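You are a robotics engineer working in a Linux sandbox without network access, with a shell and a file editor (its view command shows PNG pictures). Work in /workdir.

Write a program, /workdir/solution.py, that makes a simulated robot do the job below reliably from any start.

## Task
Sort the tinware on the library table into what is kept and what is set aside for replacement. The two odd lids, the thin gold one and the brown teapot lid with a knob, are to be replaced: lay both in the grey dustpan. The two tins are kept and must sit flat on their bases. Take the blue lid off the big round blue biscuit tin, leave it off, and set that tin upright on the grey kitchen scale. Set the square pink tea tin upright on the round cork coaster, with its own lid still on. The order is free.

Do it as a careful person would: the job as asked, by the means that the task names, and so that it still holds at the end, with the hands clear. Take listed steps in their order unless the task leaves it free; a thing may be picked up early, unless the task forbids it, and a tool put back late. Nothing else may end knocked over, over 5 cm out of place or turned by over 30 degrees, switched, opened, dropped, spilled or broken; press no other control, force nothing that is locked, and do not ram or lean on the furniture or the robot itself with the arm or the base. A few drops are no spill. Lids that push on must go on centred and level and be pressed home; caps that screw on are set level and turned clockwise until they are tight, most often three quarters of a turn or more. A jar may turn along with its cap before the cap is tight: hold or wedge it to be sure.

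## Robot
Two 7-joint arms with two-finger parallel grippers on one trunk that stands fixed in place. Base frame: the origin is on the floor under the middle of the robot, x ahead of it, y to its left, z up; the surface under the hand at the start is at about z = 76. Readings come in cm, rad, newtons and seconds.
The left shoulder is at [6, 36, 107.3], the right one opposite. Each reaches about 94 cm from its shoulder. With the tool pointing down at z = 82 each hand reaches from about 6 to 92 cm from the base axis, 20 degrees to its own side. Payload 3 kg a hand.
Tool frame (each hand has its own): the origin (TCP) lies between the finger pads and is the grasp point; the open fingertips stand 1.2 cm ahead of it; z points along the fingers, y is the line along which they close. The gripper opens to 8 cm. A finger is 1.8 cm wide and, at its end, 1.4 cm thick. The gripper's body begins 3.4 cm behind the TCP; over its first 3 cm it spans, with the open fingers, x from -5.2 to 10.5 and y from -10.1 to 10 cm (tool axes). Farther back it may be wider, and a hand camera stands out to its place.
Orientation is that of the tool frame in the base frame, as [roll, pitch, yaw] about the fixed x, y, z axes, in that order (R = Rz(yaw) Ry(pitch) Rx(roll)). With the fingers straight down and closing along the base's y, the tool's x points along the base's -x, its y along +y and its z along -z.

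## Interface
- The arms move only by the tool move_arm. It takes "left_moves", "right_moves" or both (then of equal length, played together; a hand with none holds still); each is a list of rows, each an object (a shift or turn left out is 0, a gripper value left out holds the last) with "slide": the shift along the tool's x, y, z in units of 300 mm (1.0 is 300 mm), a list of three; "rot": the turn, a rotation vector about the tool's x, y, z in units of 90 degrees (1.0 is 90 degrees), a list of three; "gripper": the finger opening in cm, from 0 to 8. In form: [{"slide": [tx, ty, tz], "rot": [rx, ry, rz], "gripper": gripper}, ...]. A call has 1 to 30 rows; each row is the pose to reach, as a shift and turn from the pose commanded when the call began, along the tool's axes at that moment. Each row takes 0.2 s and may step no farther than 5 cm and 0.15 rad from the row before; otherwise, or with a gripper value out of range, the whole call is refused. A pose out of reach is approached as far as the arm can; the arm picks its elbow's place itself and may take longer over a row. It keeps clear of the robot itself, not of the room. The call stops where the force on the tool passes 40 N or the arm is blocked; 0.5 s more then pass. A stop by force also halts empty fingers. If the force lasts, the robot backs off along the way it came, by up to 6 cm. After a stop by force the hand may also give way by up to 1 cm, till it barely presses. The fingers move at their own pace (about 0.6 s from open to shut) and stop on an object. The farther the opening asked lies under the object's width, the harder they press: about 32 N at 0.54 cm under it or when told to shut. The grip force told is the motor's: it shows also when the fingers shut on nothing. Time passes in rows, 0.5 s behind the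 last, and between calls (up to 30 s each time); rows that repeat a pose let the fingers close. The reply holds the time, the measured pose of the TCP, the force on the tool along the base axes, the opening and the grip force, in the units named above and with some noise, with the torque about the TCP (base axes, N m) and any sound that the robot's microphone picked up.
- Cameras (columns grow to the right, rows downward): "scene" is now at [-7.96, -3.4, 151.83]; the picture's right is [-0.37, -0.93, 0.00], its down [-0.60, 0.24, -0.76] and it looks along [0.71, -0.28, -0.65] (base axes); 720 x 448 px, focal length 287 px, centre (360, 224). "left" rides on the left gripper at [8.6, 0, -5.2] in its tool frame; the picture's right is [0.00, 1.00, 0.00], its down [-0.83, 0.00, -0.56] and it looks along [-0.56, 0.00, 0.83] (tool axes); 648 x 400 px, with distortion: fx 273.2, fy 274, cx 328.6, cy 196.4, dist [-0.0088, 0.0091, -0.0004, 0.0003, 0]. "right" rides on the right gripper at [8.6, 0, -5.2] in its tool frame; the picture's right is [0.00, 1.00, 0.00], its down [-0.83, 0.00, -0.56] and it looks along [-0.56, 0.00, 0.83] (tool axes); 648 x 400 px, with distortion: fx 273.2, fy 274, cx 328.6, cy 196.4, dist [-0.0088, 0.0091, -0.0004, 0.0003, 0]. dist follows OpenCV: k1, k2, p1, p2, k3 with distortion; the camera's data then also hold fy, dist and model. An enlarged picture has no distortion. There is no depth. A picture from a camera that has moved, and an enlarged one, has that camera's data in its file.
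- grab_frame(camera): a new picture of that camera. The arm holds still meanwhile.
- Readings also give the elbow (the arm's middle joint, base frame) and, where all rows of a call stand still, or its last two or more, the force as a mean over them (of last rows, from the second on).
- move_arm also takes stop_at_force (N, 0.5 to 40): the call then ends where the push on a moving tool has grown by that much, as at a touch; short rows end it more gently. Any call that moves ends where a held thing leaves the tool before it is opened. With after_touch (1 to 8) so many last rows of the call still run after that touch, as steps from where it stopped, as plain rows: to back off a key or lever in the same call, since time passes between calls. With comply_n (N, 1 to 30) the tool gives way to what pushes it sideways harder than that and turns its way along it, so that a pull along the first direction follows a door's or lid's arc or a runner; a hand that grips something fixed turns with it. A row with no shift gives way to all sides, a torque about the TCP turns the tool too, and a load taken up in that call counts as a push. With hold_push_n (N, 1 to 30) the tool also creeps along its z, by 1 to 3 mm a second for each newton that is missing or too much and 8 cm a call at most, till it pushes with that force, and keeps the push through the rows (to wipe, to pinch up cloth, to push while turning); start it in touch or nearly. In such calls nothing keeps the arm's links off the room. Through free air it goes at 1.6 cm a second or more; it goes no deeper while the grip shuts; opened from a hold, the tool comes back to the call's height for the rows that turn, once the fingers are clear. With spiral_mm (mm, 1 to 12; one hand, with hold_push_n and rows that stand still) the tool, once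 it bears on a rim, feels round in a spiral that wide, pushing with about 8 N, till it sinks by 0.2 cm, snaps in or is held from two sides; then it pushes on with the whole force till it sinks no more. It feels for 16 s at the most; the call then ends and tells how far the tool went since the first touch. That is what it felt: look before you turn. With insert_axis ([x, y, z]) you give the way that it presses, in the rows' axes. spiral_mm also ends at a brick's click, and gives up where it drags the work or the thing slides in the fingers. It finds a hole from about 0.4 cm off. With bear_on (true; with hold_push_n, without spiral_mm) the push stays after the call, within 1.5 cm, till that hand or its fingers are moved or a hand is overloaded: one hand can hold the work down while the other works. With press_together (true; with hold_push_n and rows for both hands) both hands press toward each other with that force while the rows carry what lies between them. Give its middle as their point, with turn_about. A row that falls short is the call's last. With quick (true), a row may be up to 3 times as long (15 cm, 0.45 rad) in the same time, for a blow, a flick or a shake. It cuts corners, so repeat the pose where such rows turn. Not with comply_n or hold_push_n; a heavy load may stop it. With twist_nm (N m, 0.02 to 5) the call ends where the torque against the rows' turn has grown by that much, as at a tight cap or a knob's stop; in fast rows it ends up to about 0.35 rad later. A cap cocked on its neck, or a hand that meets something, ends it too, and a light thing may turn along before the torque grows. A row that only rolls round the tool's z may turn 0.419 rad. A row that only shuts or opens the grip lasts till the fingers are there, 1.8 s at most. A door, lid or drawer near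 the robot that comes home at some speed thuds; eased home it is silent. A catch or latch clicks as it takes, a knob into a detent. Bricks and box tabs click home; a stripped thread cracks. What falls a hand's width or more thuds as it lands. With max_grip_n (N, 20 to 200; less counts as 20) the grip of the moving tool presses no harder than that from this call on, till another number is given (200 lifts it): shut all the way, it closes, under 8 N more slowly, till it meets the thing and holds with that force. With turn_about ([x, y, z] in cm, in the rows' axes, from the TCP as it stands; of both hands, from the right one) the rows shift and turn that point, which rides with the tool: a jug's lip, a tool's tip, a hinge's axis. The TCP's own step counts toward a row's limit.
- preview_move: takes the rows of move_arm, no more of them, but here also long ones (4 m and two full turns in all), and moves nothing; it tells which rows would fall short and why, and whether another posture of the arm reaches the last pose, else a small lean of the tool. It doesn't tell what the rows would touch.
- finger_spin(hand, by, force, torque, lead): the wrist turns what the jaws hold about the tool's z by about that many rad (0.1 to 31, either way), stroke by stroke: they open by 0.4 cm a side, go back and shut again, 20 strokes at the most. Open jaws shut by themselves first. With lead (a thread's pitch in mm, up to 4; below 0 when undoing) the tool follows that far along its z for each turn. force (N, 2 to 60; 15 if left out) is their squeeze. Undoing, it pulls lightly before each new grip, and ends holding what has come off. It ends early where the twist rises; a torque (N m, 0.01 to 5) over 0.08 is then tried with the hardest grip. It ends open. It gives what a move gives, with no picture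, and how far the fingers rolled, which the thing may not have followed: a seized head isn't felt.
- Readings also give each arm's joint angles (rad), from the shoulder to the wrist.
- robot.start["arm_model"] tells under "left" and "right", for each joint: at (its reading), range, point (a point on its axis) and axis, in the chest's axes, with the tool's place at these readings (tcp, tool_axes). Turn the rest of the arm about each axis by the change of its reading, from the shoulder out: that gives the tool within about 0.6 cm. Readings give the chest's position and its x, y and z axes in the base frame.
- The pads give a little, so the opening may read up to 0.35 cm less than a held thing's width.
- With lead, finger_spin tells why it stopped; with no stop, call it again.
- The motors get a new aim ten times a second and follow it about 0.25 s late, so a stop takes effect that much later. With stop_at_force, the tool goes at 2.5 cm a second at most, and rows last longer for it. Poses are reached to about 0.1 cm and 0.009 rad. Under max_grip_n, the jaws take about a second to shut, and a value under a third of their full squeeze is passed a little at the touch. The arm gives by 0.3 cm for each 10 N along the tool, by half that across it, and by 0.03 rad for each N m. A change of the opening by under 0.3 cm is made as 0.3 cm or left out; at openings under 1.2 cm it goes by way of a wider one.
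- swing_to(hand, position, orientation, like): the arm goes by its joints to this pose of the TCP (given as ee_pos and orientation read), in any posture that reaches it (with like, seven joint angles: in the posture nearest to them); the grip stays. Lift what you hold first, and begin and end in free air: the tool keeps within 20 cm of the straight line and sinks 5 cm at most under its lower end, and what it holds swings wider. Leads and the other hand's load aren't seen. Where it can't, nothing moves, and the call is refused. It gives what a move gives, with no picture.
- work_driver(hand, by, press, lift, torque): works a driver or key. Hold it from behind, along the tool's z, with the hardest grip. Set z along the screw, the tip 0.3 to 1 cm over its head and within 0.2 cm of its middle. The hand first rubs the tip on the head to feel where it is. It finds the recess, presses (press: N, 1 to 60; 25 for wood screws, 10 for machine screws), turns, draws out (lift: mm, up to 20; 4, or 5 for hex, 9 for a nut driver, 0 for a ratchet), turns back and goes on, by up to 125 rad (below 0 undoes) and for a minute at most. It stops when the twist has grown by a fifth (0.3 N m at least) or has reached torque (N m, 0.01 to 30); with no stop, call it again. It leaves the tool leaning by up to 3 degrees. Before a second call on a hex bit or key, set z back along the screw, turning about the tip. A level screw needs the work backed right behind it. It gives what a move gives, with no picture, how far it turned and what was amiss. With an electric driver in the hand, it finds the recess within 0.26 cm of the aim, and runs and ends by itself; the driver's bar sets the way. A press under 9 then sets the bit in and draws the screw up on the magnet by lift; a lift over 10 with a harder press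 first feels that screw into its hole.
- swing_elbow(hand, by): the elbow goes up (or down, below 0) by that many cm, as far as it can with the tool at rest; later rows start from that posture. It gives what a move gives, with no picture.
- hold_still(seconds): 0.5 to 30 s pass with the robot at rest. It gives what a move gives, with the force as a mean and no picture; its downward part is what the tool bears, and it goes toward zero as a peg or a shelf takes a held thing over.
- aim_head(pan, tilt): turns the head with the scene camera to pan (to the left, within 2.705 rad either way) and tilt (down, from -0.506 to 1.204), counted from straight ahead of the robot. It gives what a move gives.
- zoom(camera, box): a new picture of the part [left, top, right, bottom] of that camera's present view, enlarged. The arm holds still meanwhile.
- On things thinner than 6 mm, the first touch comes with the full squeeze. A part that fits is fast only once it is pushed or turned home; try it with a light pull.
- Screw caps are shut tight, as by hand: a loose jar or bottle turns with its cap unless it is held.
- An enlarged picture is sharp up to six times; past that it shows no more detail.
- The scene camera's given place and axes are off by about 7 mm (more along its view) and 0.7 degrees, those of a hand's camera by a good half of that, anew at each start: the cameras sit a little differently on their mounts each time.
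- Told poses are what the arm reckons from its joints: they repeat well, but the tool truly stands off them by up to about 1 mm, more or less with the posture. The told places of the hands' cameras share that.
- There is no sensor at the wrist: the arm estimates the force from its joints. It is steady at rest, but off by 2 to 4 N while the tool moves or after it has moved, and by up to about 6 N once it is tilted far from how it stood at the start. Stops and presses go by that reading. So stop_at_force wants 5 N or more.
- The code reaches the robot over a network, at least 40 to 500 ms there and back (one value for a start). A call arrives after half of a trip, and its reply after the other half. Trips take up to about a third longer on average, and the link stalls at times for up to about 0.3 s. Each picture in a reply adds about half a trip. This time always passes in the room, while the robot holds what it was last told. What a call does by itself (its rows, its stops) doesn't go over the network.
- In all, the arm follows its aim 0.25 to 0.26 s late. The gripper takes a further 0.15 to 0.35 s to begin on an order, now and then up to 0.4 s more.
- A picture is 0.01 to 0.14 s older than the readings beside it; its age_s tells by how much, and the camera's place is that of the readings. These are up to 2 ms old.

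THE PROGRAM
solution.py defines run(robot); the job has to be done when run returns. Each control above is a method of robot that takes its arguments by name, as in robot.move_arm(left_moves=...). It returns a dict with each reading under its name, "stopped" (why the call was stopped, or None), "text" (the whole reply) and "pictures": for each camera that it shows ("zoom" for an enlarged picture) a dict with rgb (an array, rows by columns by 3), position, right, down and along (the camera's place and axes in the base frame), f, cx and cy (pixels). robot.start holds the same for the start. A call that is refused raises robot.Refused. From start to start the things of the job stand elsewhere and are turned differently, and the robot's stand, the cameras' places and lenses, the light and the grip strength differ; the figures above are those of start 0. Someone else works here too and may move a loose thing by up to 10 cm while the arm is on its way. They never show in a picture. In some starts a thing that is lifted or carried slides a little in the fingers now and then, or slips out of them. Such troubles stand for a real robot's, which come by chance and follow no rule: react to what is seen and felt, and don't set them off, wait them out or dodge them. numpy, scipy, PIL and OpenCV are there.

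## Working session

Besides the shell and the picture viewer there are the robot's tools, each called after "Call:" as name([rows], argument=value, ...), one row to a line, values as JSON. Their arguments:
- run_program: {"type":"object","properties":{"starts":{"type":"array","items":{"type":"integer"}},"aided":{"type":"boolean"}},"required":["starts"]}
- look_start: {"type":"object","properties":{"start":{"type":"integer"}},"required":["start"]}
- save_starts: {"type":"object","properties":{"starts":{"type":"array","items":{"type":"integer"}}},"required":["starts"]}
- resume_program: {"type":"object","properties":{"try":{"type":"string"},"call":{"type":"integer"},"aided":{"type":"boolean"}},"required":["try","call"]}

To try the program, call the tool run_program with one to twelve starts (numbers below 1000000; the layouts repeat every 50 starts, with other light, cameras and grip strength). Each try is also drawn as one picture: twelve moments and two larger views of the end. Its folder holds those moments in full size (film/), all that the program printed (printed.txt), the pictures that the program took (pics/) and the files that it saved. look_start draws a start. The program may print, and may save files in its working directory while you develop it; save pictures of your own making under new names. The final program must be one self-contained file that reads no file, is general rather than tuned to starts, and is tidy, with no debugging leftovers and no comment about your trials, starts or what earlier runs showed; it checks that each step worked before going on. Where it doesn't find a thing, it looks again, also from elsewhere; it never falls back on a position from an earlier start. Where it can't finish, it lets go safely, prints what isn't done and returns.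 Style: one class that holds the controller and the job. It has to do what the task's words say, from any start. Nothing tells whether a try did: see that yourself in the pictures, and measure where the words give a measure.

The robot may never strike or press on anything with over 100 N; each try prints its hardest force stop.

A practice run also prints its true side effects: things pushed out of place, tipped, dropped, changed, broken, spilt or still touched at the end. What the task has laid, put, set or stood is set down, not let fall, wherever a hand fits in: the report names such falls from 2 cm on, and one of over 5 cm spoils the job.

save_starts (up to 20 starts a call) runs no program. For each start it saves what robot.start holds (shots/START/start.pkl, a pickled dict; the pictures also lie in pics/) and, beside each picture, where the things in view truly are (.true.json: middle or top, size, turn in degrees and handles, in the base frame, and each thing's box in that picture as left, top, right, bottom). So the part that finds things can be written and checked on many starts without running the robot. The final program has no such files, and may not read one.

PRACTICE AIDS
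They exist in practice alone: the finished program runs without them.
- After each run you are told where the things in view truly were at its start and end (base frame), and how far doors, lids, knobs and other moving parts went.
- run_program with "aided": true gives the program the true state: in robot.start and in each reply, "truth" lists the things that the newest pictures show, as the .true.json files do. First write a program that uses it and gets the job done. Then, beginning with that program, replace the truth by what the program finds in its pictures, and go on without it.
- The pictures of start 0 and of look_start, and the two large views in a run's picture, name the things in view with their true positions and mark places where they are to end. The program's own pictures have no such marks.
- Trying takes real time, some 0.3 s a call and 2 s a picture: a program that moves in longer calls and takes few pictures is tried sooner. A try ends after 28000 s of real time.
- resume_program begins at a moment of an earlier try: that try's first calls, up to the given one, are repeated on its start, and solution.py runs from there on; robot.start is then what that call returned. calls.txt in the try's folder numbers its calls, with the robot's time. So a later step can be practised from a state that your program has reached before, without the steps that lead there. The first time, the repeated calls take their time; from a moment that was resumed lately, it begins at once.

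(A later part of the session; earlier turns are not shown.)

Call:
run_program(starts=[102,105,116,104], aided=true)

```text
start 102: the program ran to its end; ended at 818 s after 353 calls; force stops 1, the hardest at 57 N; side effects: wax tin lid was let fall 4 cm into its place; picture: runs/026_start102/film.png
truly, at the start (base frame, cm): wax tin lid middle [50.2, 9.0, 85.2], turned -90.0 degrees; dustpan top [42.0, -37.0, 76.5], turned -90.0 degrees; teapot lid middle [68.9, -19.7, 78.0], turned 111.0 degrees; biscuit tin middle [57.0, 10.0, 80.2], turned -90.0 degrees; kitchen scale pan top [89.8, -1.0, 77.8], turned -90.0 degrees; tea tin middle [36.5, 7.3, 81.6], turned -162.0 degrees; coaster middle [65.1, -7.2, 76.3], turned -179.0 degrees; lid middle [57.0, 10.0, 84.8], turned -90.0 degrees; mug middle [69.0, -36.0, 80.7], turned -70.0 degrees; lid middle [36.5, 7.3, 86.7], turned -162.0 degrees; dustpan middle [42.0, -33.2, 79.2], turned -90.0 degrees; kettle lid middle [92.4, -35.6, 97.5], turned to -0.0 degrees (shut 0.0, open 82.0); milk jug middle [85.0, -21.0, 81.0], turned 90.0 degrees; kitchen scale tare button middle [79.4, -6.5, 77.9], slid to -0.0 (shut 0.0, open 0.2); kettle switch middle [81.7, -38.1, 79.8], turned to 0.0 degrees (shut 0.0, open 14.0); teaspoon middle [59.0, -47.0, 76.7], turned -85.0 degrees
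truly, at the end (base frame, cm): wax tin lid middle [45.0, -31.0, 80.0], turned -104.0 degrees; dustpan top [42.0, -37.4, 76.5], turned -91.0 degrees; teapot lid middle [46.9, -38.1, 78.4], turned 105.0 degrees; biscuit tin middle [57.0, 10.0, 80.2], turned -90.0 degrees; kitchen scale pan top [89.8, -1.0, 77.8], turned -90.0 degrees; tea tin middle [36.5, 7.3, 81.6], turned -162.0 degrees; coaster middle [65.1, -7.2, 76.3], turned -179.0 degrees; dustpan middle [42.1, -33.6, 79.2], turned -91.0 degrees; teaspoon middle [59.0, -47.0, 76.7], turned -85.0 degrees; book middle [66.0, -68.0, 77.5], turned -179.0 degrees; book middle [67.0, 56.0, 77.5], turned 38.0 degrees; lid middle [51.0, 33.9, 77.7], turned -90.0 degrees
truly, parts that move: kettle lid turns from 0 (shut) to 82 (open) degrees: -0 at the start, -0 to -0 on the way, -0 at the end; kitchen scale tare button slides from 0 (shut) to 2 (open) mm: -0 at the start, -0 to -0 on the way, -0 at the end; kettle switch turns from 0 (shut) to 14 (open) degrees: 0 at the start, 0 to 0 on the way, 0 at the end; middle table drawer slides from 0 (shut) to 281 (open) mm: 0 at the start, 0 to 0 on the way, 0 at the end; left table drawer slides from 0 (shut) to 281 (open) mm: 0 at the start, 0 to 0 on the way, 0 at the end; right table drawer slides from 0 (shut) to 281 (open) mm: 0 at the start, 0 to 0 on the way, 0 at the end; desk lamp switch slides from 0 (shut) to 2 (open) mm: -0 at the start, -0 to -0 on the way, -0 at the end
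Not done: the gold lid is not in its place on the dustpan; the biscuit tin is not in its place on the scale; the tea tin is not in its place on the coaster

start 105: the program ran to its end; ended at 774 s after 329 calls; force stops 0; side effects: teapot lid was dropped, not set down; teapot lid was let fall 6 cm into its place; picture: runs/026_start105/film.png
truly, at the start (base frame, cm): wax tin lid middle [45.2, 19.0, 85.2], turned -90.0 degrees; dustpan top [36.5, -24.1, 76.5], turned -93.0 degrees; teapot lid middle [60.7, -12.0, 78.0], turned 19.0 degrees; biscuit tin middle [52.0, 20.0, 80.2], turned -90.0 degrees; kitchen scale pan top [84.8, 9.0, 77.8], turned -90.0 degrees; tea tin middle [32.9, 14.3, 81.6], turned 27.0 degrees; coaster middle [60.6, -0.1, 76.3], turned 93.0 degrees; mug middle [64.0, -26.0, 80.7], turned -70.0 degrees; kettle lid middle [87.4, -25.6, 97.5], turned to -0.0 degrees (shut 0.0, open 82.0); milk jug middle [80.0, -11.0, 81.0], turned 90.0 degrees; kettle switch middle [76.7, -28.1, 79.8], turned to 0.0 degrees (shut 0.0, open 14.0); lid middle [52.0, 20.0, 84.8], turned -90.0 degrees; kettle middle [86.6, -28.3, 87.4], turned -105.0 degrees; mug middle [69.0, -40.0, 80.7], turned -120.0 degrees; kitchen scale tare button middle [74.4, 3.5, 77.9], slid to -0.0 (shut 0.0, open 0.2); kettle base middle [87.5, -25.3, 77.1], turned -105.0 degrees
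truly, at the end (base frame, cm): wax tin lid middle [42.3, -27.7, 76.8], turned 0.0 degrees; dustpan top [35.9, -24.1, 76.5], turned -92.0 degrees; teapot lid middle [53.5, -20.6, 78.0], turned 69.0 degrees; biscuit tin middle [52.0, 19.9, 80.2], turned -90.0 degrees; kitchen scale pan top [84.8, 9.0, 77.8], turned -90.0 degrees; tea tin middle [32.9, 14.3, 81.6], turned 27.0 degrees; coaster middle [60.6, -0.1, 76.3], turned 93.0 degrees; water jug middle [63.0, -79.0, 86.5], turned 70.0 degrees; book middle [61.0, -58.0, 77.5], turned -179.0 degrees; book middle [62.0, 66.0, 77.5], turned 38.0 degrees; lid middle [49.1, 32.2, 82.8], turned -90.0 degrees; teaspoon middle [54.0, -37.0, 76.7], turned -85.0 degrees
truly, parts that move: kettle lid turns from 0 (shut) to 82 (open) degrees: -0 at the start, -0 to -0 on the way, -0 at the end; kettle switch turns from 0 (shut) to 14 (open) degrees: 0 at the start, 0 to 0 on the way, 0 at the end; kitchen scale tare button slides from 0 (shut) to 2 (open) mm: -0 at the start, -0 to -0 on the way, -0 at the end; middle table drawer slides from 0 (shut) to 281 (open) mm: 0 at the start, 0 to 0 on the way, 0 at the end; right table drawer slides from 0 (shut) to 281 (open) mm: 0 at the start, 0 to 0 on the way, 0 at the end; left table drawer slides from 0 (shut) to 281 (open) mm: 0 at the start, 0 to 0 on the way, 0 at the end
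Not done: the teapot lid is not in its place on the dustpan; the blue lid is not off its tin; the biscuit tin is not in its place on the scale; the tea tin is not in its place on the coaster

start 116: the program ran to its end; ended at 363 s after 154 calls; force stops 0; side effects: none; picture: runs/026_start116/film.png
truly, at the start (base frame, cm): wax tin lid middle [50.2, 9.0, 85.2], turned -90.0 degrees; dustpan top [39.4, -33.9, 76.5], turned 91.0 degrees; teapot lid middle [66.9, -20.6, 78.0], turned -166.0 degrees; biscuit tin middle [57.0, 10.0, 80.2], turned -90.0 degrees; kitchen scale pan top [89.8, -1.0, 77.8], turned -90.0 degrees; tea tin middle [37.7, -8.6, 81.6], turned -100.0 degrees; coaster middle [65.5, -7.3, 76.3], turned 180.0 degrees; lid middle [57.0, 10.0, 84.8], turned -90.0 degrees; lid middle [37.7, -8.6, 86.7], turned -100.0 degrees; dustpan middle [39.5, -37.7, 79.2], turned 91.0 degrees; mug middle [69.0, -36.0, 80.7], turned -70.0 degrees
truly, at the end (base frame, cm): wax tin lid middle [34.6, -33.6, 76.8], turned -91.0 degrees; dustpan top [39.4, -33.9, 76.5], turned 91.0 degrees; teapot lid middle [44.3, -33.2, 78.4], turned -136.0 degrees; biscuit tin middle [57.0, 9.9, 80.2], turned -90.0 degrees; kitchen scale pan top [89.8, -1.0, 77.8], turned -90.0 degrees; tea tin middle [37.7, -8.6, 81.6], turned -100.0 degrees; coaster middle [65.5, -7.3, 76.3], turned 180.0 degrees; teaspoon middle [59.0, -47.0, 76.7], turned -85.0 degrees; dustpan middle [39.5, -37.7, 79.2], turned 91.0 degrees; book middle [66.0, -68.0, 77.5], turned -179.0 degrees; book middle [67.0, 56.0, 77.5], turned 38.0 degrees; lid middle [50.9, 34.0, 77.7], turned -88.0 degrees
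truly, parts that move: middle table drawer slides from 0 (shut) to 281 (open) mm: 0 at the start, 0 to 0 on the way, 0 at the end; kitchen scale tare button slides from 0 (shut) to 2 (open) mm: -0 at the start, -0 to -0 on the way, -0 at the end; left table drawer slides from 0 (shut) to 281 (open) mm: 0 at the start, 0 to 0 on the way, 0 at the end; kettle switch turns from 0 (shut) to 14 (open) degrees: 0 at the start, 0 to 0 on the way, 0 at the end; right table drawer slides from 0 (shut) to 281 (open) mm: 0 at the start, 0 to 0 on the way, 0 at the end; kettle lid turns from 0 (shut) to 82 (open) degrees: -0 at the start, -0 to -0 on the way, -0 at the end
Not done: the biscuit tin is not in its place on the scale; the tea tin is not in its place on the coaster

start 104: the program ran to its end; ended at 634 s after 264 calls; force stops 0; side effects: wax tin lid was let fall 3 cm into its place; picture: runs/026_start104/film.png
truly, at the start (base frame, cm): wax tin lid middle [50.2, 19.0, 85.2], turned -90.0 degrees; dustpan top [42.0, -27.0, 76.5], turned -90.0 degrees; teapot lid middle [66.6, -12.5, 78.0], turned 109.0 degrees; biscuit tin middle [57.0, 20.0, 80.2], turned -90.0 degrees; kitchen scale pan top [89.8, 9.0, 77.8], turned -90.0 degrees; tea tin middle [42.4, 4.4, 81.6], turned -89.0 degrees; coaster middle [65.5, 1.5, 76.3], turned 9.0 degrees; lid middle [57.0, 20.0, 84.8], turned -90.0 degrees; dustpan middle [42.0, -23.2, 79.2], turned -90.0 degrees; mug middle [69.0, -26.0, 80.7], turned -70.0 degrees; lid middle [42.4, 4.4, 86.7], turned -89.0 degrees; teaspoon middle [59.0, -37.0, 76.7], turned -85.0 degrees; mug middle [74.0, -40.0, 80.7], turned -120.0 degrees; kettle switch middle [81.7, -28.1, 79.8], turned to 0.0 degrees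 (shut 0.0, open 14.0); kettle lid middle [92.4, -25.6, 97.5], turned to -0.0 degrees (shut 0.0, open 82.0); milk jug middle [85.0, -11.0, 81.0], turned 90.0 degrees
truly, at the end (base frame, cm): wax tin lid middle [47.0, -17.6, 81.5], turned -102.0 degrees; dustpan top [42.6, -26.6, 76.5], turned -90.0 degrees; teapot lid middle [47.7, -27.0, 78.4], turned 93.0 degrees; biscuit tin middle [57.0, 20.0, 80.2], turned -90.0 degrees; kitchen scale pan top [89.8, 9.0, 77.8], turned -90.0 degrees; tea tin middle [42.4, 4.4, 81.6], turned -89.0 degrees; coaster middle [65.5, 1.5, 76.3], turned 9.0 degrees; lid middle [50.9, 44.0, 77.7], turned -87.0 degrees; water jug middle [68.0, -79.0, 86.5], turned 70.0 degrees; book middle [66.0, -58.0, 77.5], turned -179.0 degrees; book middle [67.0, 66.0, 77.5], turned 38.0 degrees
truly, parts that move: kettle switch turns from 0 (shut) to 14 (open) degrees: 0 at the start, 0 to 0 on the way, 0 at the end; kettle lid turns from 0 (shut) to 82 (open) degrees: -0 at the start, -0 to -0 on the way, -0 at the end; middle table drawer slides from 0 (shut) to 281 (open) mm: 0 at the start, 0 to 0 on the way, 0 at the end; kitchen scale tare button slides from 0 (shut) to 2 (open) mm: -0 at the start, -0 to -0 on the way, -0 at the end; right table drawer slides from 0 (shut) to 281 (open) mm: 0 at the start, 0 to 0 on the way, 0 at the end; left table drawer slides from 0 (shut) to 281 (open) mm: 0 at the start, 0 to 0 on the way, 0 at the end
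Not done: the gold lid is not in its place on the dustpan; the biscuit tin is not in its place on the scale; the tea tin is not in its place on the coaster
```

```bash
cd /workdir && python3 dev/sum.py 026 | cut -c1-260 | head -150
```

```text
== 026_start102
   INJECT drop at [51.47, -33.39, 84.1, 0.0, 0.0] call 39
   in_hand False w 0.0 f 30.0 [0.1, -4.35, 1.7] ([-0.07, 0.06, 1.55],)  call 39
   FIND gold lid scene True 0.85 ([3.78, -1.8, -4.8],) call 44 survey
   INJECT drop at [51.67, -29.59, 86.0, -0.87, 0.0] call 59
   !! moved gold lid [51.3, -29.1, 80.8, -1.62, 0.0] [52.0, -28.3, 80.8, -1.59, 0.0] call 60 held teapot lid
   !! moved gold lid [52.0, -28.3, 80.8, -1.59, 0.0] [52.0, -27.9, 76.0, -1.57, 62.0] call 61 held teapot lid
   INJECT drop at [52.52, -27.99, 86.0, -0.88, -0.0] call 62
   FIND gold lid scene False -0.01 ([3.18, -3.0, 0.0], 'tilt', 62.0) call 67 survey
   FIND teapot lid scene False -0.07 ([-0.47, -3.6, 1.95], 'tilt', 62.0) call 67 survey
   FIND gold lid right False -0.00 ([3.18, -3.0, 0.0], 'tilt', 62.0) call 74 survey
   FIND gold lid LEAN 4s [0.0, 0.0] right False -0.00 ([3.18, -3.0, 0.0], 'tilt', 62.0) call 74 survey
   STOP left at [61.65, 3.08, 102.0, -0.62, 0.64] to [60.86, 3.09, 102.0, -0.54, 0.7] short call 77 survey
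   FIND gold lid left False -0.00 ([3.18, -3.0, 0.0], 'tilt', 62.0) call 81 survey
   FIND gold lid right False -0.00 ([3.18, -3.0, 0.0], 'tilt', 62.0) call 88 survey
   STOP left at [70.94, 33.78, 102.92, -0.53, 0.26] to [67.5, 31.9, 102.0, -0.07, 0.7] row 9 the force on the tool passed its limit at 57 N (the readings are from after the stop) call 91 survey
   STOP left at [62.99, 28.15, 101.44, 0.92, -0.06] to [63.02, 27.98, 102.0, 0.93, 0.0] short call 93 survey
   STOP left at [38.34, 61.82, 111.05, 0.3, 0.02] to [38.0, 62.0, 110.0, 0.3, 0.0] short call 95 survey
   FIND gold lid left False 0.15 ([3.18, -3.0, 0.0], 'tilt', 62.0) call 97 survey
   STOP left at [41.07, 5.07, 100.91, -1.82, 0.02] to [41.2, 4.85, 102.0, -1.81, 0.0] short call 98 survey
   FIND gold lid left False 0.02 ([3.18, -3.0, 0.0], 'tilt', 62.0) call 104 survey
   FIND gold lid right False -0.00 ([3.18, -3.0, 0.0], 'tilt', 62.0) call 111 survey
   FIND gold lid left False -0.00 ([3.18, -3.0, 0.0], 'tilt', 62.0) call 118 survey
   FIND teapot lid right False 0.03 ([-0.47, -3.6, 1.95], 'tilt', 62.0) call 125 survey
   FIND teapot lid LEAN 4s [-57.0, -2.0] right True 0.73 ([-0.09, -1.95, 5.3], 'tilt', 62.0) call 125 survey
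   survey t=275 call 125 tea tin 0.85, biscuit tin 0.85, blue lid 0.92, dustpan 0.68, scale 0.78, gold lid -0.01, teapot lid -0.07, coaster 0.91, gold lid -0.00, gold lid -0.00, gold lid -0.00, gold lid 
   !! moved gold lid [51.8, -28.1, 76.0, -1.59, 60.0] [51.6, -24.8, 76.0, -1.59, 19.0] call 132 flat teapot lid
   flat w 1.86 43.0
   lay_flat done call 134
   FIND gold lid scene False -0.00 ([3.58, -6.5, 0.0],) call 138 survey
   survey t=308 call 138 tea tin 0.85, biscuit tin 0.85, blue lid 0.91, dustpan 0.83, scale 0.77, gold lid -0.00, teapot lid 0.66, coaster 0.92 {'gold lid'}
   approach False ([-0.02, 0.1, -0.2],) shows 0.67 0.54 0.03 call 147
   FIND gold lid scene False -0.00 ([3.58, -6.5, 0.0],) call 150 survey
   survey t=336 call 150 tea tin 0.86, biscuit tin 0.85, blue lid 0.91, dustpan 0.81, scale 0.78, gold lid -0.00, teapot lid 0.62, coaster 0.91 {'gold lid'}
   INJECT drop at [53.17, 25.43, 89.9, -0.26, -0.0] call 166
   in_hand False w 0.0 f 29.6 [0.0, 0.0, 3.2]   call 166
   FIND blue lid scene False 0.10 ([0.17, 0.7, 1.1], 'tilt', 28.0) call 171 survey
   FIND gold lid scene False -0.01 ([3.58, -6.5, 0.0],) call 171 survey
   FIND blue lid left False 0.19 ([0.17, 0.7, 1.1], 'tilt', 28.0) call 178 survey
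   FIND blue lid LEAN 8s [-26.0, -7.0] left True 0.89 ([0.27, -0.75, 6.02], 'tilt', 28.0) call 178 survey
   survey t=400 call 178 tea tin 0.84, biscuit tin 0.64, blue lid 0.10, dustpan 0.82, scale 0.78, gold lid -0.01, teapot lid 0.65, coaster 0.92, blue lid 0.19, blue lid 0.89 {'gold lid'}
   flat w 2.01 43.6
   lay_flat done call 189
   FIND gold lid scene True 0.61 ([6.87, 38.94, 0.0],) call 192 survey
   FIND gold lid scene True 0.60 ([6.87, 38.94, 0.0],) call 214 survey
   INJECT drop at [50.93, -25.79, 86.01, -1.43, 0.0] call 229
   in_hand False w 0.0 f 32.5 [0.0, 0.0, 3.6]   call 229
   FIND gold lid scene True 0.59 ([6.87, 38.94, 0.0],) call 234 survey
   approach False ([0.62, 1.32, 1.46], 'tilt', 44.0) shows 0.50 0.48 0.25 call 244
   FIND gold lid scene True 0.61 ([6.86, 38.94, 0.0],) call 247 survey
   FIND teapot lid scene False 0.23 ([0.62, 1.32, 1.46], 'tilt', 44.0) call 247 survey
   FIND teapot lid right True 0.34 ([0.62, 1.32, 1.46], 'tilt', 44.0) call 254 survey
   FIND teapot lid LEAN 4s [-45.0, 1.0] right True 0.75 ([-0.01, -1.41, 3.88], 'tilt', 44.0) call 254 survey
   !! moved gold lid [51.6, -24.4, 76.0, -1.59, 0.0] [51.4, -22.9, 76.0, -1.61, 0.0] call 262 flat teapot lid
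   flat w 1.89 42.2
   !! moved gold lid [51.4, -22.9, 76.0, -1.61, 0.0] [50.7, -22.4, 76.0, -1.52, 0.0] call 263 flat teapot lid
   lay_flat done call 264
   FIND gold lid scene True 0.62 ([7.77, 36.94, 0.0],) call 268 survey
   INJECT drop at [49.22, -30.36, 85.7, -1.77, -0.0] call 306
   in_hand False w 0.0 f 31.5 [-0.1, 4.35, 1.7] ([-0.05, 1.52, 8.18], 'tilt', 50.0)  call 306
   FIND gold lid scene True 0.63 ([13.47, 45.54, 0.2], 'tilt', 50.0) call 311 survey
   FIND gold lid right False 0.05 ([13.47, 45.54, 0.2], 'tilt', 50.0) call 315 approach gold lid
   approach False ([13.47, 45.54, 0.2], 'tilt', 50.0)  call 315
   FIND gold lid scene True 0.66 ([13.46, 45.53, 0.2], 'tilt', 50.0) call 318 survey
   FIND gold lid right False 0.14 ([13.46, 45.53, 0.2], 'tilt', 50.0) call 322 approach gold lid
   approach False ([13.46, 45.53, 0.2], 'tilt', 50.0)  call 322
   FIND gold lid scene True 0.60 ([13.51, 45.54, 0.2], 'tilt', 50.0) call 325 survey
   FIND gold lid right False 0.15 ([13.51, 45.54, 0.2], 'tilt', 50.0) call 329 approach gold lid
   approach False ([13.51, 45.54, 0.2], 'tilt', 50.0)  call 329
   FIND gold lid scene True 0.64 ([13.47, 45.54, 0.2], 'tilt', 50.0) call 332 survey
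   FIND gold lid right False 0.12 ([13.47, 45.54, 0.2], 'tilt', 50.0) call 336 approach gold lid
   approach False ([13.47, 45.54, 0.2], 'tilt', 50.0)  call 336
   FIND gold lid scene True 0.62 ([13.47, 45.53, 0.2], 'tilt', 50.0) call 339 survey
   FIND gold lid right False 0.20 ([13.47, 45.53, 0.2], 'tilt', 50.0) call 343 approach gold lid
   approach False ([13.47, 45.53, 0.2], 'tilt', 50.0)  call 343
   FIND gold lid scene True 0.62 ([13.46, 45.53, 0.2], 'tilt', 50.0) call 346 survey
   FIND gold lid right False 0.03 ([13.46, 45.53, 0.2], 'tilt', 50.0) call 350 approach gold lid
   approach False ([13.46, 45.53, 0.2], 'tilt', 50.0)  call 350
   FIND gold lid scene True 0.60 ([13.46, 45.54, 0.2], 'tilt', 50.0) call 353 survey
   END gold [-6.5, 2.9] z75.8 t50 teapot [0.6, 4.9] z76.3 blue [-23.9, -6.0] z76.0 biscuit [-32.8, 11.0] z76.0 tea [28.3, -15.0] z76.0 tealid [0.0, 0.0, 9.8]
   plans gold:r2 gold:r54 teapot:r1 teapot:l1 teapot:r6 blue:l0 blue:l-0 gold:r319 blue:l0 gold:r319 teapot:r6 gold:r317 teapot:r10 gold:r319 teapot:l385 gold:r317 teapot:r6 gold:r100 gold:r323 gold:r323 gold:r325 gold:r325 gold:r327 gold:r325 | touches 0.28 -
== 026_start104
   INJECT drop at [51.18, -22.66, 84.1, 0.26, -0.0] call 39
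   in_hand False w 0.0 f 25.8 [0.0, -4.35, 1.7] ([-0.07, -0.22, 3.05], 'tilt', 18.0)  call 39
   !! moved teapot lid [66.6, -12.5, 76.0, 1.9, 0.0] [61.6, -10.5, 76.0, 1.87, 0.0] call 50 approach teapot lid
   approach False ([5.69, -1.61, 1.56],)  call 51
   INJECT drop at [49.15, -19.83, 85.98, -0.78, 0.0] call 69
   in_hand False w 0.0 f 25.6 [0.0, 0.0, 3.6]   call 69
   FIND teapot lid scene False -0.02 ([-0.04, 2.82, 1.05], 'tilt', 42.0) call 74 survey
   FIND teapot lid right True 0.12 ([-0.04, 2.82, 1.05], 'tilt', 42.0) call 81 survey
   FIND teapot lid LEAN 4s [59.0, -4.0] right True 0.83 ([0.01, 0.47, 5.57], 'tilt', 42.0) call 81 survey
   flat w 0.0 26.0
   lay_flat done call 91
   FIND teapot lid scene False 0.04 ([-0.37, -4.51, 1.05], 'tilt', 42.0) call 94 survey
   FIND teapot lid right False 0.01 ([-0.37, -4.51, 1.05], 'tilt', 42.0) call 101 survey
   FIND teapot lid LEAN 4s [42.0, 0.0] right True 0.84 ([0.1, 1.3, 3.25], 'tilt', 42.0) call 101 survey
   INJECT drop at [54.96, 28.58, 89.9, -0.26, -0.0] call 118
   in_hand False w 0.0 f 25.6 [0.0, 0.0, 3.2]   call 118
   FIND blue lid scene False 0.02 ([0.95, -3.83, 8.8], 'tilt', 32.0) call 123 survey
   FIND teapot lid scene True 0.64 ([0.39, 1.29, 3.25], 'tilt', 42.0) call 123 survey
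   FIND blue lid left False 0.11 ([0.95, -3.83, 8.8], 'tilt', 32.0) call 130 survey
   FIND blue lid LEAN 8s [-31.0, -7.0] left True 0.87 ([0.17, -0.79, 6.33], 'tilt', 32.0) call 130 survey
   flat w 1.98 33.3
   lay_flat done call 142
   FIND teapot lid scene True 0.64 ([0.36, 1.29, 3.25], 'tilt', 42.0) call 145 survey
   FIND teapot lid scene True 0.64 ([0.38, 1.29, 3.25], 'tilt', 42.0) call 167 survey
   !! moved dustpan [42.0, -27.0, 76.0, -1.57, 0.0] [42.6, -26.6, 76.0, -1.57, 0.0] call 174 flat teapot lid
   flat w 1.87 32.8
   lay_flat done call 177
   INJECT drop at [51.41, -17.29, 85.7, -1.5, -0.0] call 217
   in_hand False w 0.0 f 25.8 [-0.1, 4.35, 1.7] ([-0.0, -0.06, 3.5], 'tilt', 6.0)  call 217
   FIND gold lid scene True 0.79 ([3.87, -1.19, -4.15], 'tilt', 6.0) call 222 survey
   FIND gold lid left False 0.09 ([3.87, -1.19, -4.15], 'tilt', 6.0) call 226 approach gold lid
   approach False ([3.87, -1.19, -4.15], 'tilt', 6.0)  call 226
   FIND gold lid scene True 0.79 ([3.82, -1.18, -4.15], 'tilt', 6.0) call 229 survey
   FIND gold lid right False 0.06 ([3.82, -1.18, -4.15], 'tilt', 6.0) call 233 approach gold lid
   approach False ([3.82, -1.18, -4.15], 'tilt', 6.0)  call 233
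   FIND gold lid scene True 0.79 ([3.91, -1.2, -4.15], 'tilt', 6.0) call 236 survey
   FIND gold lid left False 0.06 ([3.91, -1.2, -4.15], 'tilt', 6.0) call 240 approach gold lid
   approach False ([3.91, -1.2, -4.15], 'tilt', 6.0)  call 240
   FIND gold lid scene True 0.80 ([3.85, -1.19, -4.15], 'tilt', 6.0) call 243 survey
   FIND gold lid right False 0.06 ([3.85, -1.19, -4.15], 'tilt', 6.0) call 247 approach gold lid
   approach False ([3.85, -1.19, -4.15], 'tilt', 6.0)  call 247
   FIND gold lid scene True 0.79 ([3.87, -1.18, -4.15], 'tilt', 6.0) call 250 survey
   FIND gold lid left False 0.08 ([3.87, -1.18, -4.15], 'tilt', 6.0) call 254 approach gold lid
   approach False ([3.87, -1.18, -4.15], 'tilt', 6.0)  call 254
   FIND gold lid scene True 0.79 ([3.83, -1.2, -4.15], 'tilt', 6.0) call 257 survey
   FIND gold lid right False 0.07 ([3.83, -1.2, -4.15], 'tilt', 6.0) call 261 approach gold lid
   approach False ([3.83, -1.2, -4.15], 'tilt', 6.0)  call 261
   FIND gold lid scene True 0.79 ([3.82, -1.19, -4.15], 'tilt', 6.0) call 264 survey
   END gold [-9.0, 4.4] z80.5 t6 teapot [0.4, 5.1] z76.3 blue [-24.0, -6.1] z76.0 biscuit [-32.8, 11.0] z76.0 tea [-22.4, 6.5] z76.0 tealid [0.0, 0.0, 9.8]
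   plans gold:r1 gold:r33 teapot:r6 gold:r97 teapot:l1 gold:r367 teapot:r1 gold:r219 blue:l0 gold:r219 blue:l-0 gold:r219 blue:l1 gold:r219 teapot:r19 gold:r96 teapot:r2 gold:l99 gold:l135 gold:r136 gold:l135 gold:r136 gold:l138 gold:r137 | touches 0.34 -0.14 
== 026_start105
   INJECT drop at [43.57, -20.53, 85.91, -0.18, -0.0] call 39
   in_hand False w 0.0 f 22.2 [0.1, -4.35, 1.9] ([-0.36, -4.82, 8.06],)  call 39
   INJECT drop at [50.35, -18.9, 86.0, -0.89, 0.0] call 59
   in_hand False w 0.0 f 24.9 [0.0, 0.0, 3.6]   call 59
   FIND teapot lid scene False 0.10 ([-1.26, -0.19, 1.9], 'tilt', 56.0) call 64 survey
   FIND teapot lid right False 0.17 ([-1.26, -0.19, 1.9], 'tilt', 56.0) call 71 survey
   FIND teapot lid LEAN 4s [4.0, 55.0] right True 0.73 ([-1.69, 0.01, 4.81], 'tilt', 56.0) call 71 survey
   flat w 1.99 31.9
   lay_flat done call 81
   FIND teapot lid scene False 0.19 ([1.6, 0.18, 0.0],) call 84 survey
   FIND teapot lid LEAN 4s [0.0, 0.0] right True 0.55 ([0.22, -0.14, 0.0],) call 91 survey
   !! moved teapot lid [53.3, -19.2, 76.0, 0.79, 0.0] [56.9, -13.4, 76.0, 0.8, 0.0] call 97 approach teapot lid
   !! moved teapot lid [56.9, -13.4, 76.0, 0.8, 0.0] [57.5, -12.3, 76.0, 0.8, 0.0] call 98 approach teapot lid
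   approach False ([-3.99, -7.08, 0.0],) shows 0.58 0.02 call 98
   INJECT drop at [49.46, 30.22, 89.9, -0.26, -0.0] call 118
   in_hand False w 0.0 f 25.4 [0.0, 0.0, 3.2]   call 118
   FIND blue lid scene True 0.24 ([0.38, -2.02, 0.9], 'tilt', 32.0) call 123 survey
```

```bash
cd /workdir && sed -n 1,330p dev/main.py
```

```text
"""Sort the tinware: the odd lids into the dustpan, the tins onto the scale and the coaster.

Lengths are in cm and angles in rad.  A hand's pose is (x, y, z, yaw, tilt), with the fingers
straight down at tilt 0.  A thing's pose is (x, y, z of its foot, yaw, lean about x, lean about y).
"""
import itertools

import cv2
import numpy as np
from scipy import ndimage
from scipy.optimize import least_squares
from scipy.spatial.transform import Rotation

POT, GOLD, COVER = "teapot lid", "gold lid", "blue lid"
TIN, TEA = "biscuit tin", "tea tin"
PAN, SCALE, COASTER = "dustpan", "scale", "coaster"
LIDS = (POT, GOLD, COVER)

# What is moved, in the order of work, and what it is put on.
JOB = {GOLD: PAN, POT: PAN, COVER: None, TIN: SCALE, TEA: COASTER}
TRIES = 8

TABLE = 76.0
CRUISE = 102.0
HANDS = {"left": 1, "right": -1}
CAMERAS = ("scene", "left", "right")
UP = np.array([0.0, 0.0, 1.0, 0.0, 0.0])
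GRID = np.stack(np.meshgrid(np.arange(10.0, 111), np.arange(-75.0, 76), indexing="ij"), -1)

# A tone is (greyness, pinkness, brightness) in log colour, counted from the table's wood.
TONE_AXES = np.float32([[-0.65, 0.76, 0], [-0.11, -1.41, 1], [0.76, 0.65, 0]])
COLOURS = {
    "wood": ((-0.4, -0.1, -3.0), (0.45, 0.1, 0.5)),
    "brown": ((-0.3, -0.08, -1.3), (0.4, 0.1, 0.0)),
    "gold": ((-0.1, -0.5, -1.0), (0.55, -0.08, 1.5)),
    "blue": ((0.95, -0.1, -2.0), (1.8, 0.4, 1.0)),
    "pink": ((0.1, 0.35, -1.5), (0.9, 0.9, 1.5)),
    "cork": ((0.08, -0.14, 0.2), (0.45, -0.01, 1.2)),
    "grey": ((0.58, -0.08, -0.05), (0.9, 0.09, 0.9)),
    "black": ((0.45, -0.12, -3.0), (1.1, 0.15, -0.05)),
}

# The level outlines of each thing: half length, half width, corner radius, middle, colour within.
OUTLINES = {
    TEA: [(3.75, 3.75, 1.5, (0, 0, 11.5), "pink"), (3.67, 3.67, 1.45, (0, 0, 0.1), None)],
    TIN: [(9.7, 9.7, 9.7, (0, 0, 8.37), None), (9.76, 9.76, 9.76, (0, 0, 0.15), None)],
    COVER: [(10, 10, 10, (0, 0, 1.35), "blue"), (1, 1, 1, (0, 0, 3.0), None)],
    PAN: [(7.75, 12.1, 0.1, (0.9, 0, 0.3), "grey"), (2.15, 12.1, 0.1, (11, 0, 0.25), "black"),
          (6.5, 1.1, 1.1, (-14.3, 0, 5.1), "grey"), (10.8, 12.3, 0.1, (2.55, 0, 0.1), None)],
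    SCALE: [(10.9, 8.45, 1.8, (-1.8, 0, 1.75), "grey"), (1.2, 3, 0.1, (-10.3, 0, 1.8), None),
            (0.9, 0.9, 0.9, (-10.3, -5.5, 1.9), None)],
    GOLD: [(4.35, 4.35, 4.35, (0, 0, 0.85), "gold")],
    POT: [(4.3, 4.3, 4.3, (0, 0, 0.9), "brown")],
    COASTER: [(5, 5, 5, (0, 0, 0.55), "cork")],
}
# Radius and height of the things that count as round obstacles.
SIZES = {POT: (4.3, 4.0), GOLD: (4.4, 1.2), COVER: (10.1, 1.8), TIN: (9.8, 8.5), TEA: (5.2, 11.6),
         COASTER: (5.0, 0.6)}
# The turn after which a thing that is not round looks the same again.
PERIODS = {TEA: np.pi / 2, PAN: 2 * np.pi, SCALE: 2 * np.pi}
# What a thing can rest on: the base, the half size of its top and the height that it gives.
BASES = {POT: [(PAN, 11, 0.35), (COASTER, 4, 0.6)],
         GOLD: [(PAN, 11, 0.35), (COASTER, 4, 0.6), (TEA, 3.5, 11.55), (COVER, 9, 1.45)],
         COVER: [(TIN, 9, 7.9), (TIN, 1.5, 7.1)], TIN: [(SCALE, 8, 1.8)], TEA: [(COASTER, 4, 0.6)]}
HIDDEN_BY = {POT: (TEA, TIN), COVER: (GOLD, TEA), TIN: (TEA,), PAN: (GOLD, POT, TEA),
             SCALE: (TIN, TEA, PAN), COASTER: (TEA, TIN)}

# Each grasp: how far the fingers are from the thing's middle and above its foot; the opening on the
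# way in; the widths that tell of a good hold; how far the thing can slide down in it; and how high
# it is carried over whatever lies under it.
GRASPS = {
    GOLD: dict(radius=4.35, depth=1.4, opening=2.4, widths=(-0.1, 0.7), slack=0.8, clearance=1.2),
    POT: dict(radius=0, depth=3.6, opening=5.0, widths=(1.4, 2.3), slack=0, clearance=1.2),
    COVER: dict(radius=0, depth=3.2, opening=5.0, widths=(1.5, 2.4), slack=0, clearance=2.2),
    TIN: dict(radius=9.47, depth=6.2, opening=3.2, widths=(0.12, 1.2), slack=3.5, clearance=3.8),
    TEA: dict(radius=0, depth=8.7, opening=8.0, widths=(6.9, 7.7), slack=2.0, clearance=0.9),
}
# The tea tin's lid is wider than the jaws open, so they slide in under it from this far aside.
SLIDE = 6.4
# Points on the underside of the gripper's body and of its camera, in the tool frame.
GRIPPER_BODY = ([(x, y, -3.4) for x in range(-4, 5, 2) for y in range(-10, 11, 2)]
                + [(-5.4, y, -4.0) for y in range(-10, 11, 2)]
                + [(x, y, -3.4) for x in (6.5, 8.5, 10.5) for y in (-2, 0, 2)])


class TinwareSorter:
    """The controller of the arms and cameras, and the job that is done with them."""

    def __init__(self, robot):
        self.robot = robot
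        self.reading = robot.start
        self.aim = {hand: np.zeros(5) for hand in HANDS}
        self.aim = {hand: self.sensed(hand) for hand in HANDS}
        self.mounts = {camera: np.zeros(6) for camera in CAMERAS}
        self.wood = {}
        self.overview = None
        self.at = {}
        self.missing = set()
        self.set_down = set()
        self.tried = {name: [] for name in JOB}
        self.clutter = np.full(GRID.shape[:2], TABLE)
        self.void = np.zeros(GRID.shape[:2], bool)
        self.random = np.random.default_rng(0)

    # ------------------------------------------------------------------ geometry

    @staticmethod
    def way(angle):
        return np.stack([np.cos(angle), np.sin(angle)], -1)

    @staticmethod
    def wrap(angle, period=2 * np.pi):
        return (angle + period / 2) % period - period / 2

    @staticmethod
    def tool_axes(pose):
        return Rotation.from_euler("ZY", pose[3:]).as_matrix() * [-1, 1, -1]

    @staticmethod
    def thing_axes(pose):
        lean = Rotation.from_rotvec(pose[..., [4, 5, 5]] * [1, 1, 0])
        return (lean * Rotation.from_rotvec(pose[..., 3:4] * [0, 0, 1])).as_matrix()

    @staticmethod
    def turned(vectors, yaw):
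        cos, sin = np.cos(yaw), np.sin(yaw)
        return vectors @ np.array([[cos, sin, 0], [-sin, cos, 0], [0, 0, 1]])

    def local(self, name, xy):
        """Places on the table, along and across the named thing from its middle."""
        pose = self.at[name]
        return (xy - pose[:2]) @ self.way(pose[3]), (xy - pose[:2]) @ self.way(pose[3] + np.pi / 2)

    def apart(self, one, other):
        if one not in self.at or other not in self.at:
            return np.inf
        return np.linalg.norm(self.at[one][:2] - self.at[other][:2])

    def leans(self, name):
        """Whether the thing is a lid that is propped up too steeply to be carried as it lies."""
        return name in LIDS and np.hypot(*self.at[name][4:]) > 0.3

    def downhill(self, name):
        """The level way down the thing's slope, as long as its lean."""
        return self.at[name][[5, 4]] * [1, -1]

    def rest_height(self, name, xy):
        height = np.full(xy.shape[:-1], TABLE)
        for base, half, rise in BASES.get(name, ()):
            if base in self.at:
                on = np.abs(self.local(base, xy)).max(0) < half
                height = np.where(on, self.at[base][2] + rise, height)
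        return height

    def ring(self, outline, density=1):
        """Evenly spread points of an outline, about its middle, and their outward normals."""
        length, width, corner = outline[:3]
        out = self.way(np.arange(0.5, 129) * np.pi / 64)
        line = np.sign(out) * [length - corner, width - corner] + corner * out
        run = np.r_[0, np.cumsum(np.linalg.norm(np.diff(line, axis=0), axis=1))]
        marks = np.linspace(0, run[-1], 4 * density * int(1.7 * run[-1] ** 0.5), endpoint=False) + 0.3
        before, after = (np.c_[np.interp(at, run, line[:, 0]), np.interp(at, run, line[:, 1]), 0 * at]
                         for at in (marks - 0.05, marks + 0.05))
        return (before + after) / 2, np.cross(after - before, [0, 0, 10])

    def solid(self, name, margin):
        """Points whose hull holds the named thing."""
        rings = [(self.ring(outline), outline[3]) for outline in OUTLINES[name]]
        top = np.vstack([points + margin * out + middle for (points, out), middle in rings])
        if name == PAN:
            top = np.vstack([top[top[:, 0] > -8]] + [[x, y * (12.3 + margin), 5.5]
                                                     for x in (-8 - margin, -3) for y in (-1, 1)])
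        points = np.vstack([top + [0, 0, margin], top * [1, 1, 0]])
        return self.at[name][:3] + points @ self.thing_axes(self.at[name]).T

    # ------------------------------------------------------------------ arms

    def sensed(self, hand):
        axes = Rotation.from_euler("xyz", self.reading[hand + "_orientation"]).as_matrix()
        yaw = self.aim[hand][3] + self.wrap(np.arctan2(-axes[0, 1], axes[1, 1]) - self.aim[hand][3])
        tilt = np.arctan2(-axes[:2, 2] @ self.way(yaw), -axes[2, 2])
        return np.r_[self.reading[hand + "_ee_pos"], yaw, tilt]

    def order(self, control, **arguments):
        """Give the arms an order and keep its readings; tell whether it was taken."""
        try:
            self.reading = control(**arguments)
        except self.robot.Refused:
            return False
        return True

    def row(self, hand, pose):
        axes = self.tool_axes(self.aim[hand])
        turn = Rotation.from_matrix(axes.T @ self.tool_axes(pose)).as_rotvec()
        return {"slide": ((pose[:3] - self.aim[hand][:3]) @ axes / 30).tolist(),
                "rot": (turn / (np.pi / 2)).tolist()}

    def move(self, hand, *path, pace=4.0, sink=4.0, guard=None):
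        """Go straight from pose to pose, `pace` cm a row; tell whether the last was reached."""
        steps = [self.aim[hand]]
        for pose in path:
            leg = pose - steps[-1]
            rows = max(np.linalg.norm(leg[:3]) / pace, -leg[2] / sink, np.linalg.norm(leg[3:]) / 0.13)
            steps.extend(np.linspace(steps[-1], pose, int(rows) + 2)[1:])
        limit = {"stop_at_force": guard} if guard else {}
        for first in range(1, len(steps), 30):
            part = steps[first:first + 30]
            rows = [self.row(hand, pose) for pose in part]
            if not self.order(self.robot.move_arm, **{hand + "_moves": rows}, **limit):
                return False
            self.aim[hand] = part[-1].copy()
            miss = self.sensed(hand) - part[-1]
            if self.reading["stopped"] or np.linalg.norm(miss[:3]) > 0.6 or np.abs(miss[3:]).max() > 0.04:
                self.aim[hand] += miss
                return False
            self.aim[hand] += 0.1 * miss
        return True

    def touch(self, hand, height, spread):
        """Feel down for something expected near `height`; tell how far above that it was met."""
        def down_to(z):
            return np.r_[self.aim[hand][:2], min(z, self.aim[hand][2]), self.aim[hand][3:]]

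        if self.move(hand, down_to(height + spread), pace=0.3, guard=6):
            self.move(hand, down_to(height - spread), pace=0.1, guard=5)
        if self.aim[hand][2] > height + spread / 2:
            self.move(hand, down_to(height - spread), pace=0.1, guard=6)
        return self.aim[hand][2] - height

    def grip(self, hand, opening):
        self.order(self.robot.move_arm, **{hand + "_moves": [{"gripper": opening}] * 2})

    def stretch(self, hand, pose):
        """How far the wrist is from the shoulder, and how far the hand is twisted on the arm."""
        fingers = self.tool_axes(pose)[:, 2]
        flange = pose[:3] - [6, 36 * HANDS[hand], 107.3] - 20.7 * fingers
        out = flange - fingers * (flange @ fingers)
        return (np.linalg.norm(flange - 8.8 * out / np.linalg.norm(out)),
                abs(pose[3] - np.arctan2(flange[1], flange[0])))

    def strain(self, hand, pose):
        """A cost that grows towards the limits of the arm, and steeply beyond them."""
        reach, twist = self.stretch(hand, pose)
        return (0.3 * max(0, reach - 65, 28 - reach) + 30 * max(0, reach - 70.8, 23.5 - reach)
                + 0.3 * twist + 100 * max(0, twist - 1.9))

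    def within_reach(self, hand, pose):
        """The pose, shifted towards the shoulder or away from it till the arm has room."""
        pose = np.array(pose, float)
        out = pose[:2] - [6, 36 * HANDS[hand]]
        for _ in range(80):
            reach = self.stretch(hand, pose)[0]
            if 24 < reach < 70.3:
                break
            pose[:2] += (0.25 if reach < 40 else -0.25) * out / np.linalg.norm(out)
        return pose

    def travel(self, hand, pose):
        """Go to a pose in free air by way of a height that clears everything on the table."""
        here, pose = self.aim[hand], np.array(pose, float)
        corners = [here, here + max(0, CRUISE - here[2]) * UP, pose + max(0, CRUISE - pose[2]) * UP, pose]
        path = [self.within_reach(hand, step) for start, end in zip(corners, corners[1:])
                for step in np.linspace(start, end, int(np.linalg.norm(end - start) / 7.5) + 2)[1:]]
        return self.move(hand, *path, sink=3.0)

    def park(self, hand):
        """Put the hand aside, out of the head's view and of the other arm's way."""
        pose = np.array([38.0, 62.0 * HANDS[hand], 110.0, 0.3 * HANDS[hand], 0.0])
        if np.linalg.norm(self.aim[hand] - pose) < 1 or self.travel(hand, pose):
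            return
        here = self.aim[hand]
        ahead = self.within_reach(hand, here + np.r_[6, 0, max(2, 94 - here[2]), 0, 0])
        if not (self.move(hand, ahead, pace=1, guard=10) and self.travel(hand, pose)):
            orientation = Rotation.from_matrix(self.tool_axes(pose)).as_euler("xyz")
            if self.order(self.robot.swing_to, hand=hand, position=pose[:3].tolist(),
                          orientation=orientation.tolist()):
                self.aim[hand] = pose
            self.aim[hand] = self.sensed(hand)

    # ------------------------------------------------------------------ cameras

    def develop(self, camera, shot):
        """Make a view of a picture: its lens, its place, its tones and the pixels that count."""
        lens = np.array([[shot["f"], 0, shot["cx"] - 0.5], [0, shot.get("fy", shot["f"]), shot["cy"] - 0.5],
                         [0, 0, 1]])
        rgb = np.asarray(shot["rgb"], np.float32)
        if shot.get("dist") is not None:
            rgb = cv2.undistort(rgb, lens, np.array(shot["dist"], float))
        clear = np.pad(np.ones(np.subtract(rgb.shape[:2], 6), np.uint8), 3)
        view = {"camera": camera, "lens": lens, "clear": clear, "edges": {},
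                "eye": np.array(shot["position"], float),
                "axes": np.array([shot["right"], shot["down"], shot["along"]], float)}
        if camera in HANDS:
            pose, half = self.sensed(camera), self.reading[camera + "_width"] / 2
            for side in (-1, 1):
                finger = [(x, side * (half + y), z) for x in (-1.2, 1.2)
                          for y, z in ((-0.25, 1.5), (1.7, 1.5), (-0.25, -1.2), (1, -3.4), (4, -3.4))]
                self.paint(view, clear, pose[:3] + finger @ self.tool_axes(pose).T, 0)
        colour = np.log(rgb + 4)
        if camera not in self.wood:
            table, seen = self.sample(view, colour, self.raised(GRID[20:75, 35:125], TABLE))
            self.wood[camera] = np.median(table[seen & (table[..., 0] - table[..., 2] > 0.5)], 0)
        view["tone"] = cv2.GaussianBlur((colour - self.wood[camera]) @ TONE_AXES, (0, 0), 1.0)
        return view

    def hand_view(self, hand):
        return self.develop(hand, self.robot.grab_frame(camera=hand)["pictures"][hand])

    def head_views(self):
        """Two enlarged views that cover the left and the right part of the table."""
        views = []
        for side in (1, -1):
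            corners = [(x, side * y, z) for x, z in ((18, TABLE), (102, TABLE + 12)) for y in (-10, 62)]
            pixels = np.clip(self.project(self.overview, np.array(corners, float)), 0,
                             self.overview["clear"].shape[::-1])
            box = [int(edge) for edge in (*pixels.min(0), *pixels.max(0))]
            views.append(self.develop("scene", self.robot.zoom(camera="scene", box=box)["pictures"]["zoom"]))
        return views

    @staticmethod
    def raised(xy, height):
        return np.concatenate([xy, np.full_like(xy[..., :1], height)], -1)

    def placed(self, view):
        """The camera's true place and axes: the told ones, corrected for its mount."""
        mount = self.mounts[view["camera"]]
        turn = cv2.Rodrigues(np.radians(mount[3:]))[0]
        return view["eye"] + mount[:3] @ view["axes"], turn @ view["axes"]

    def project(self, view, points):
```

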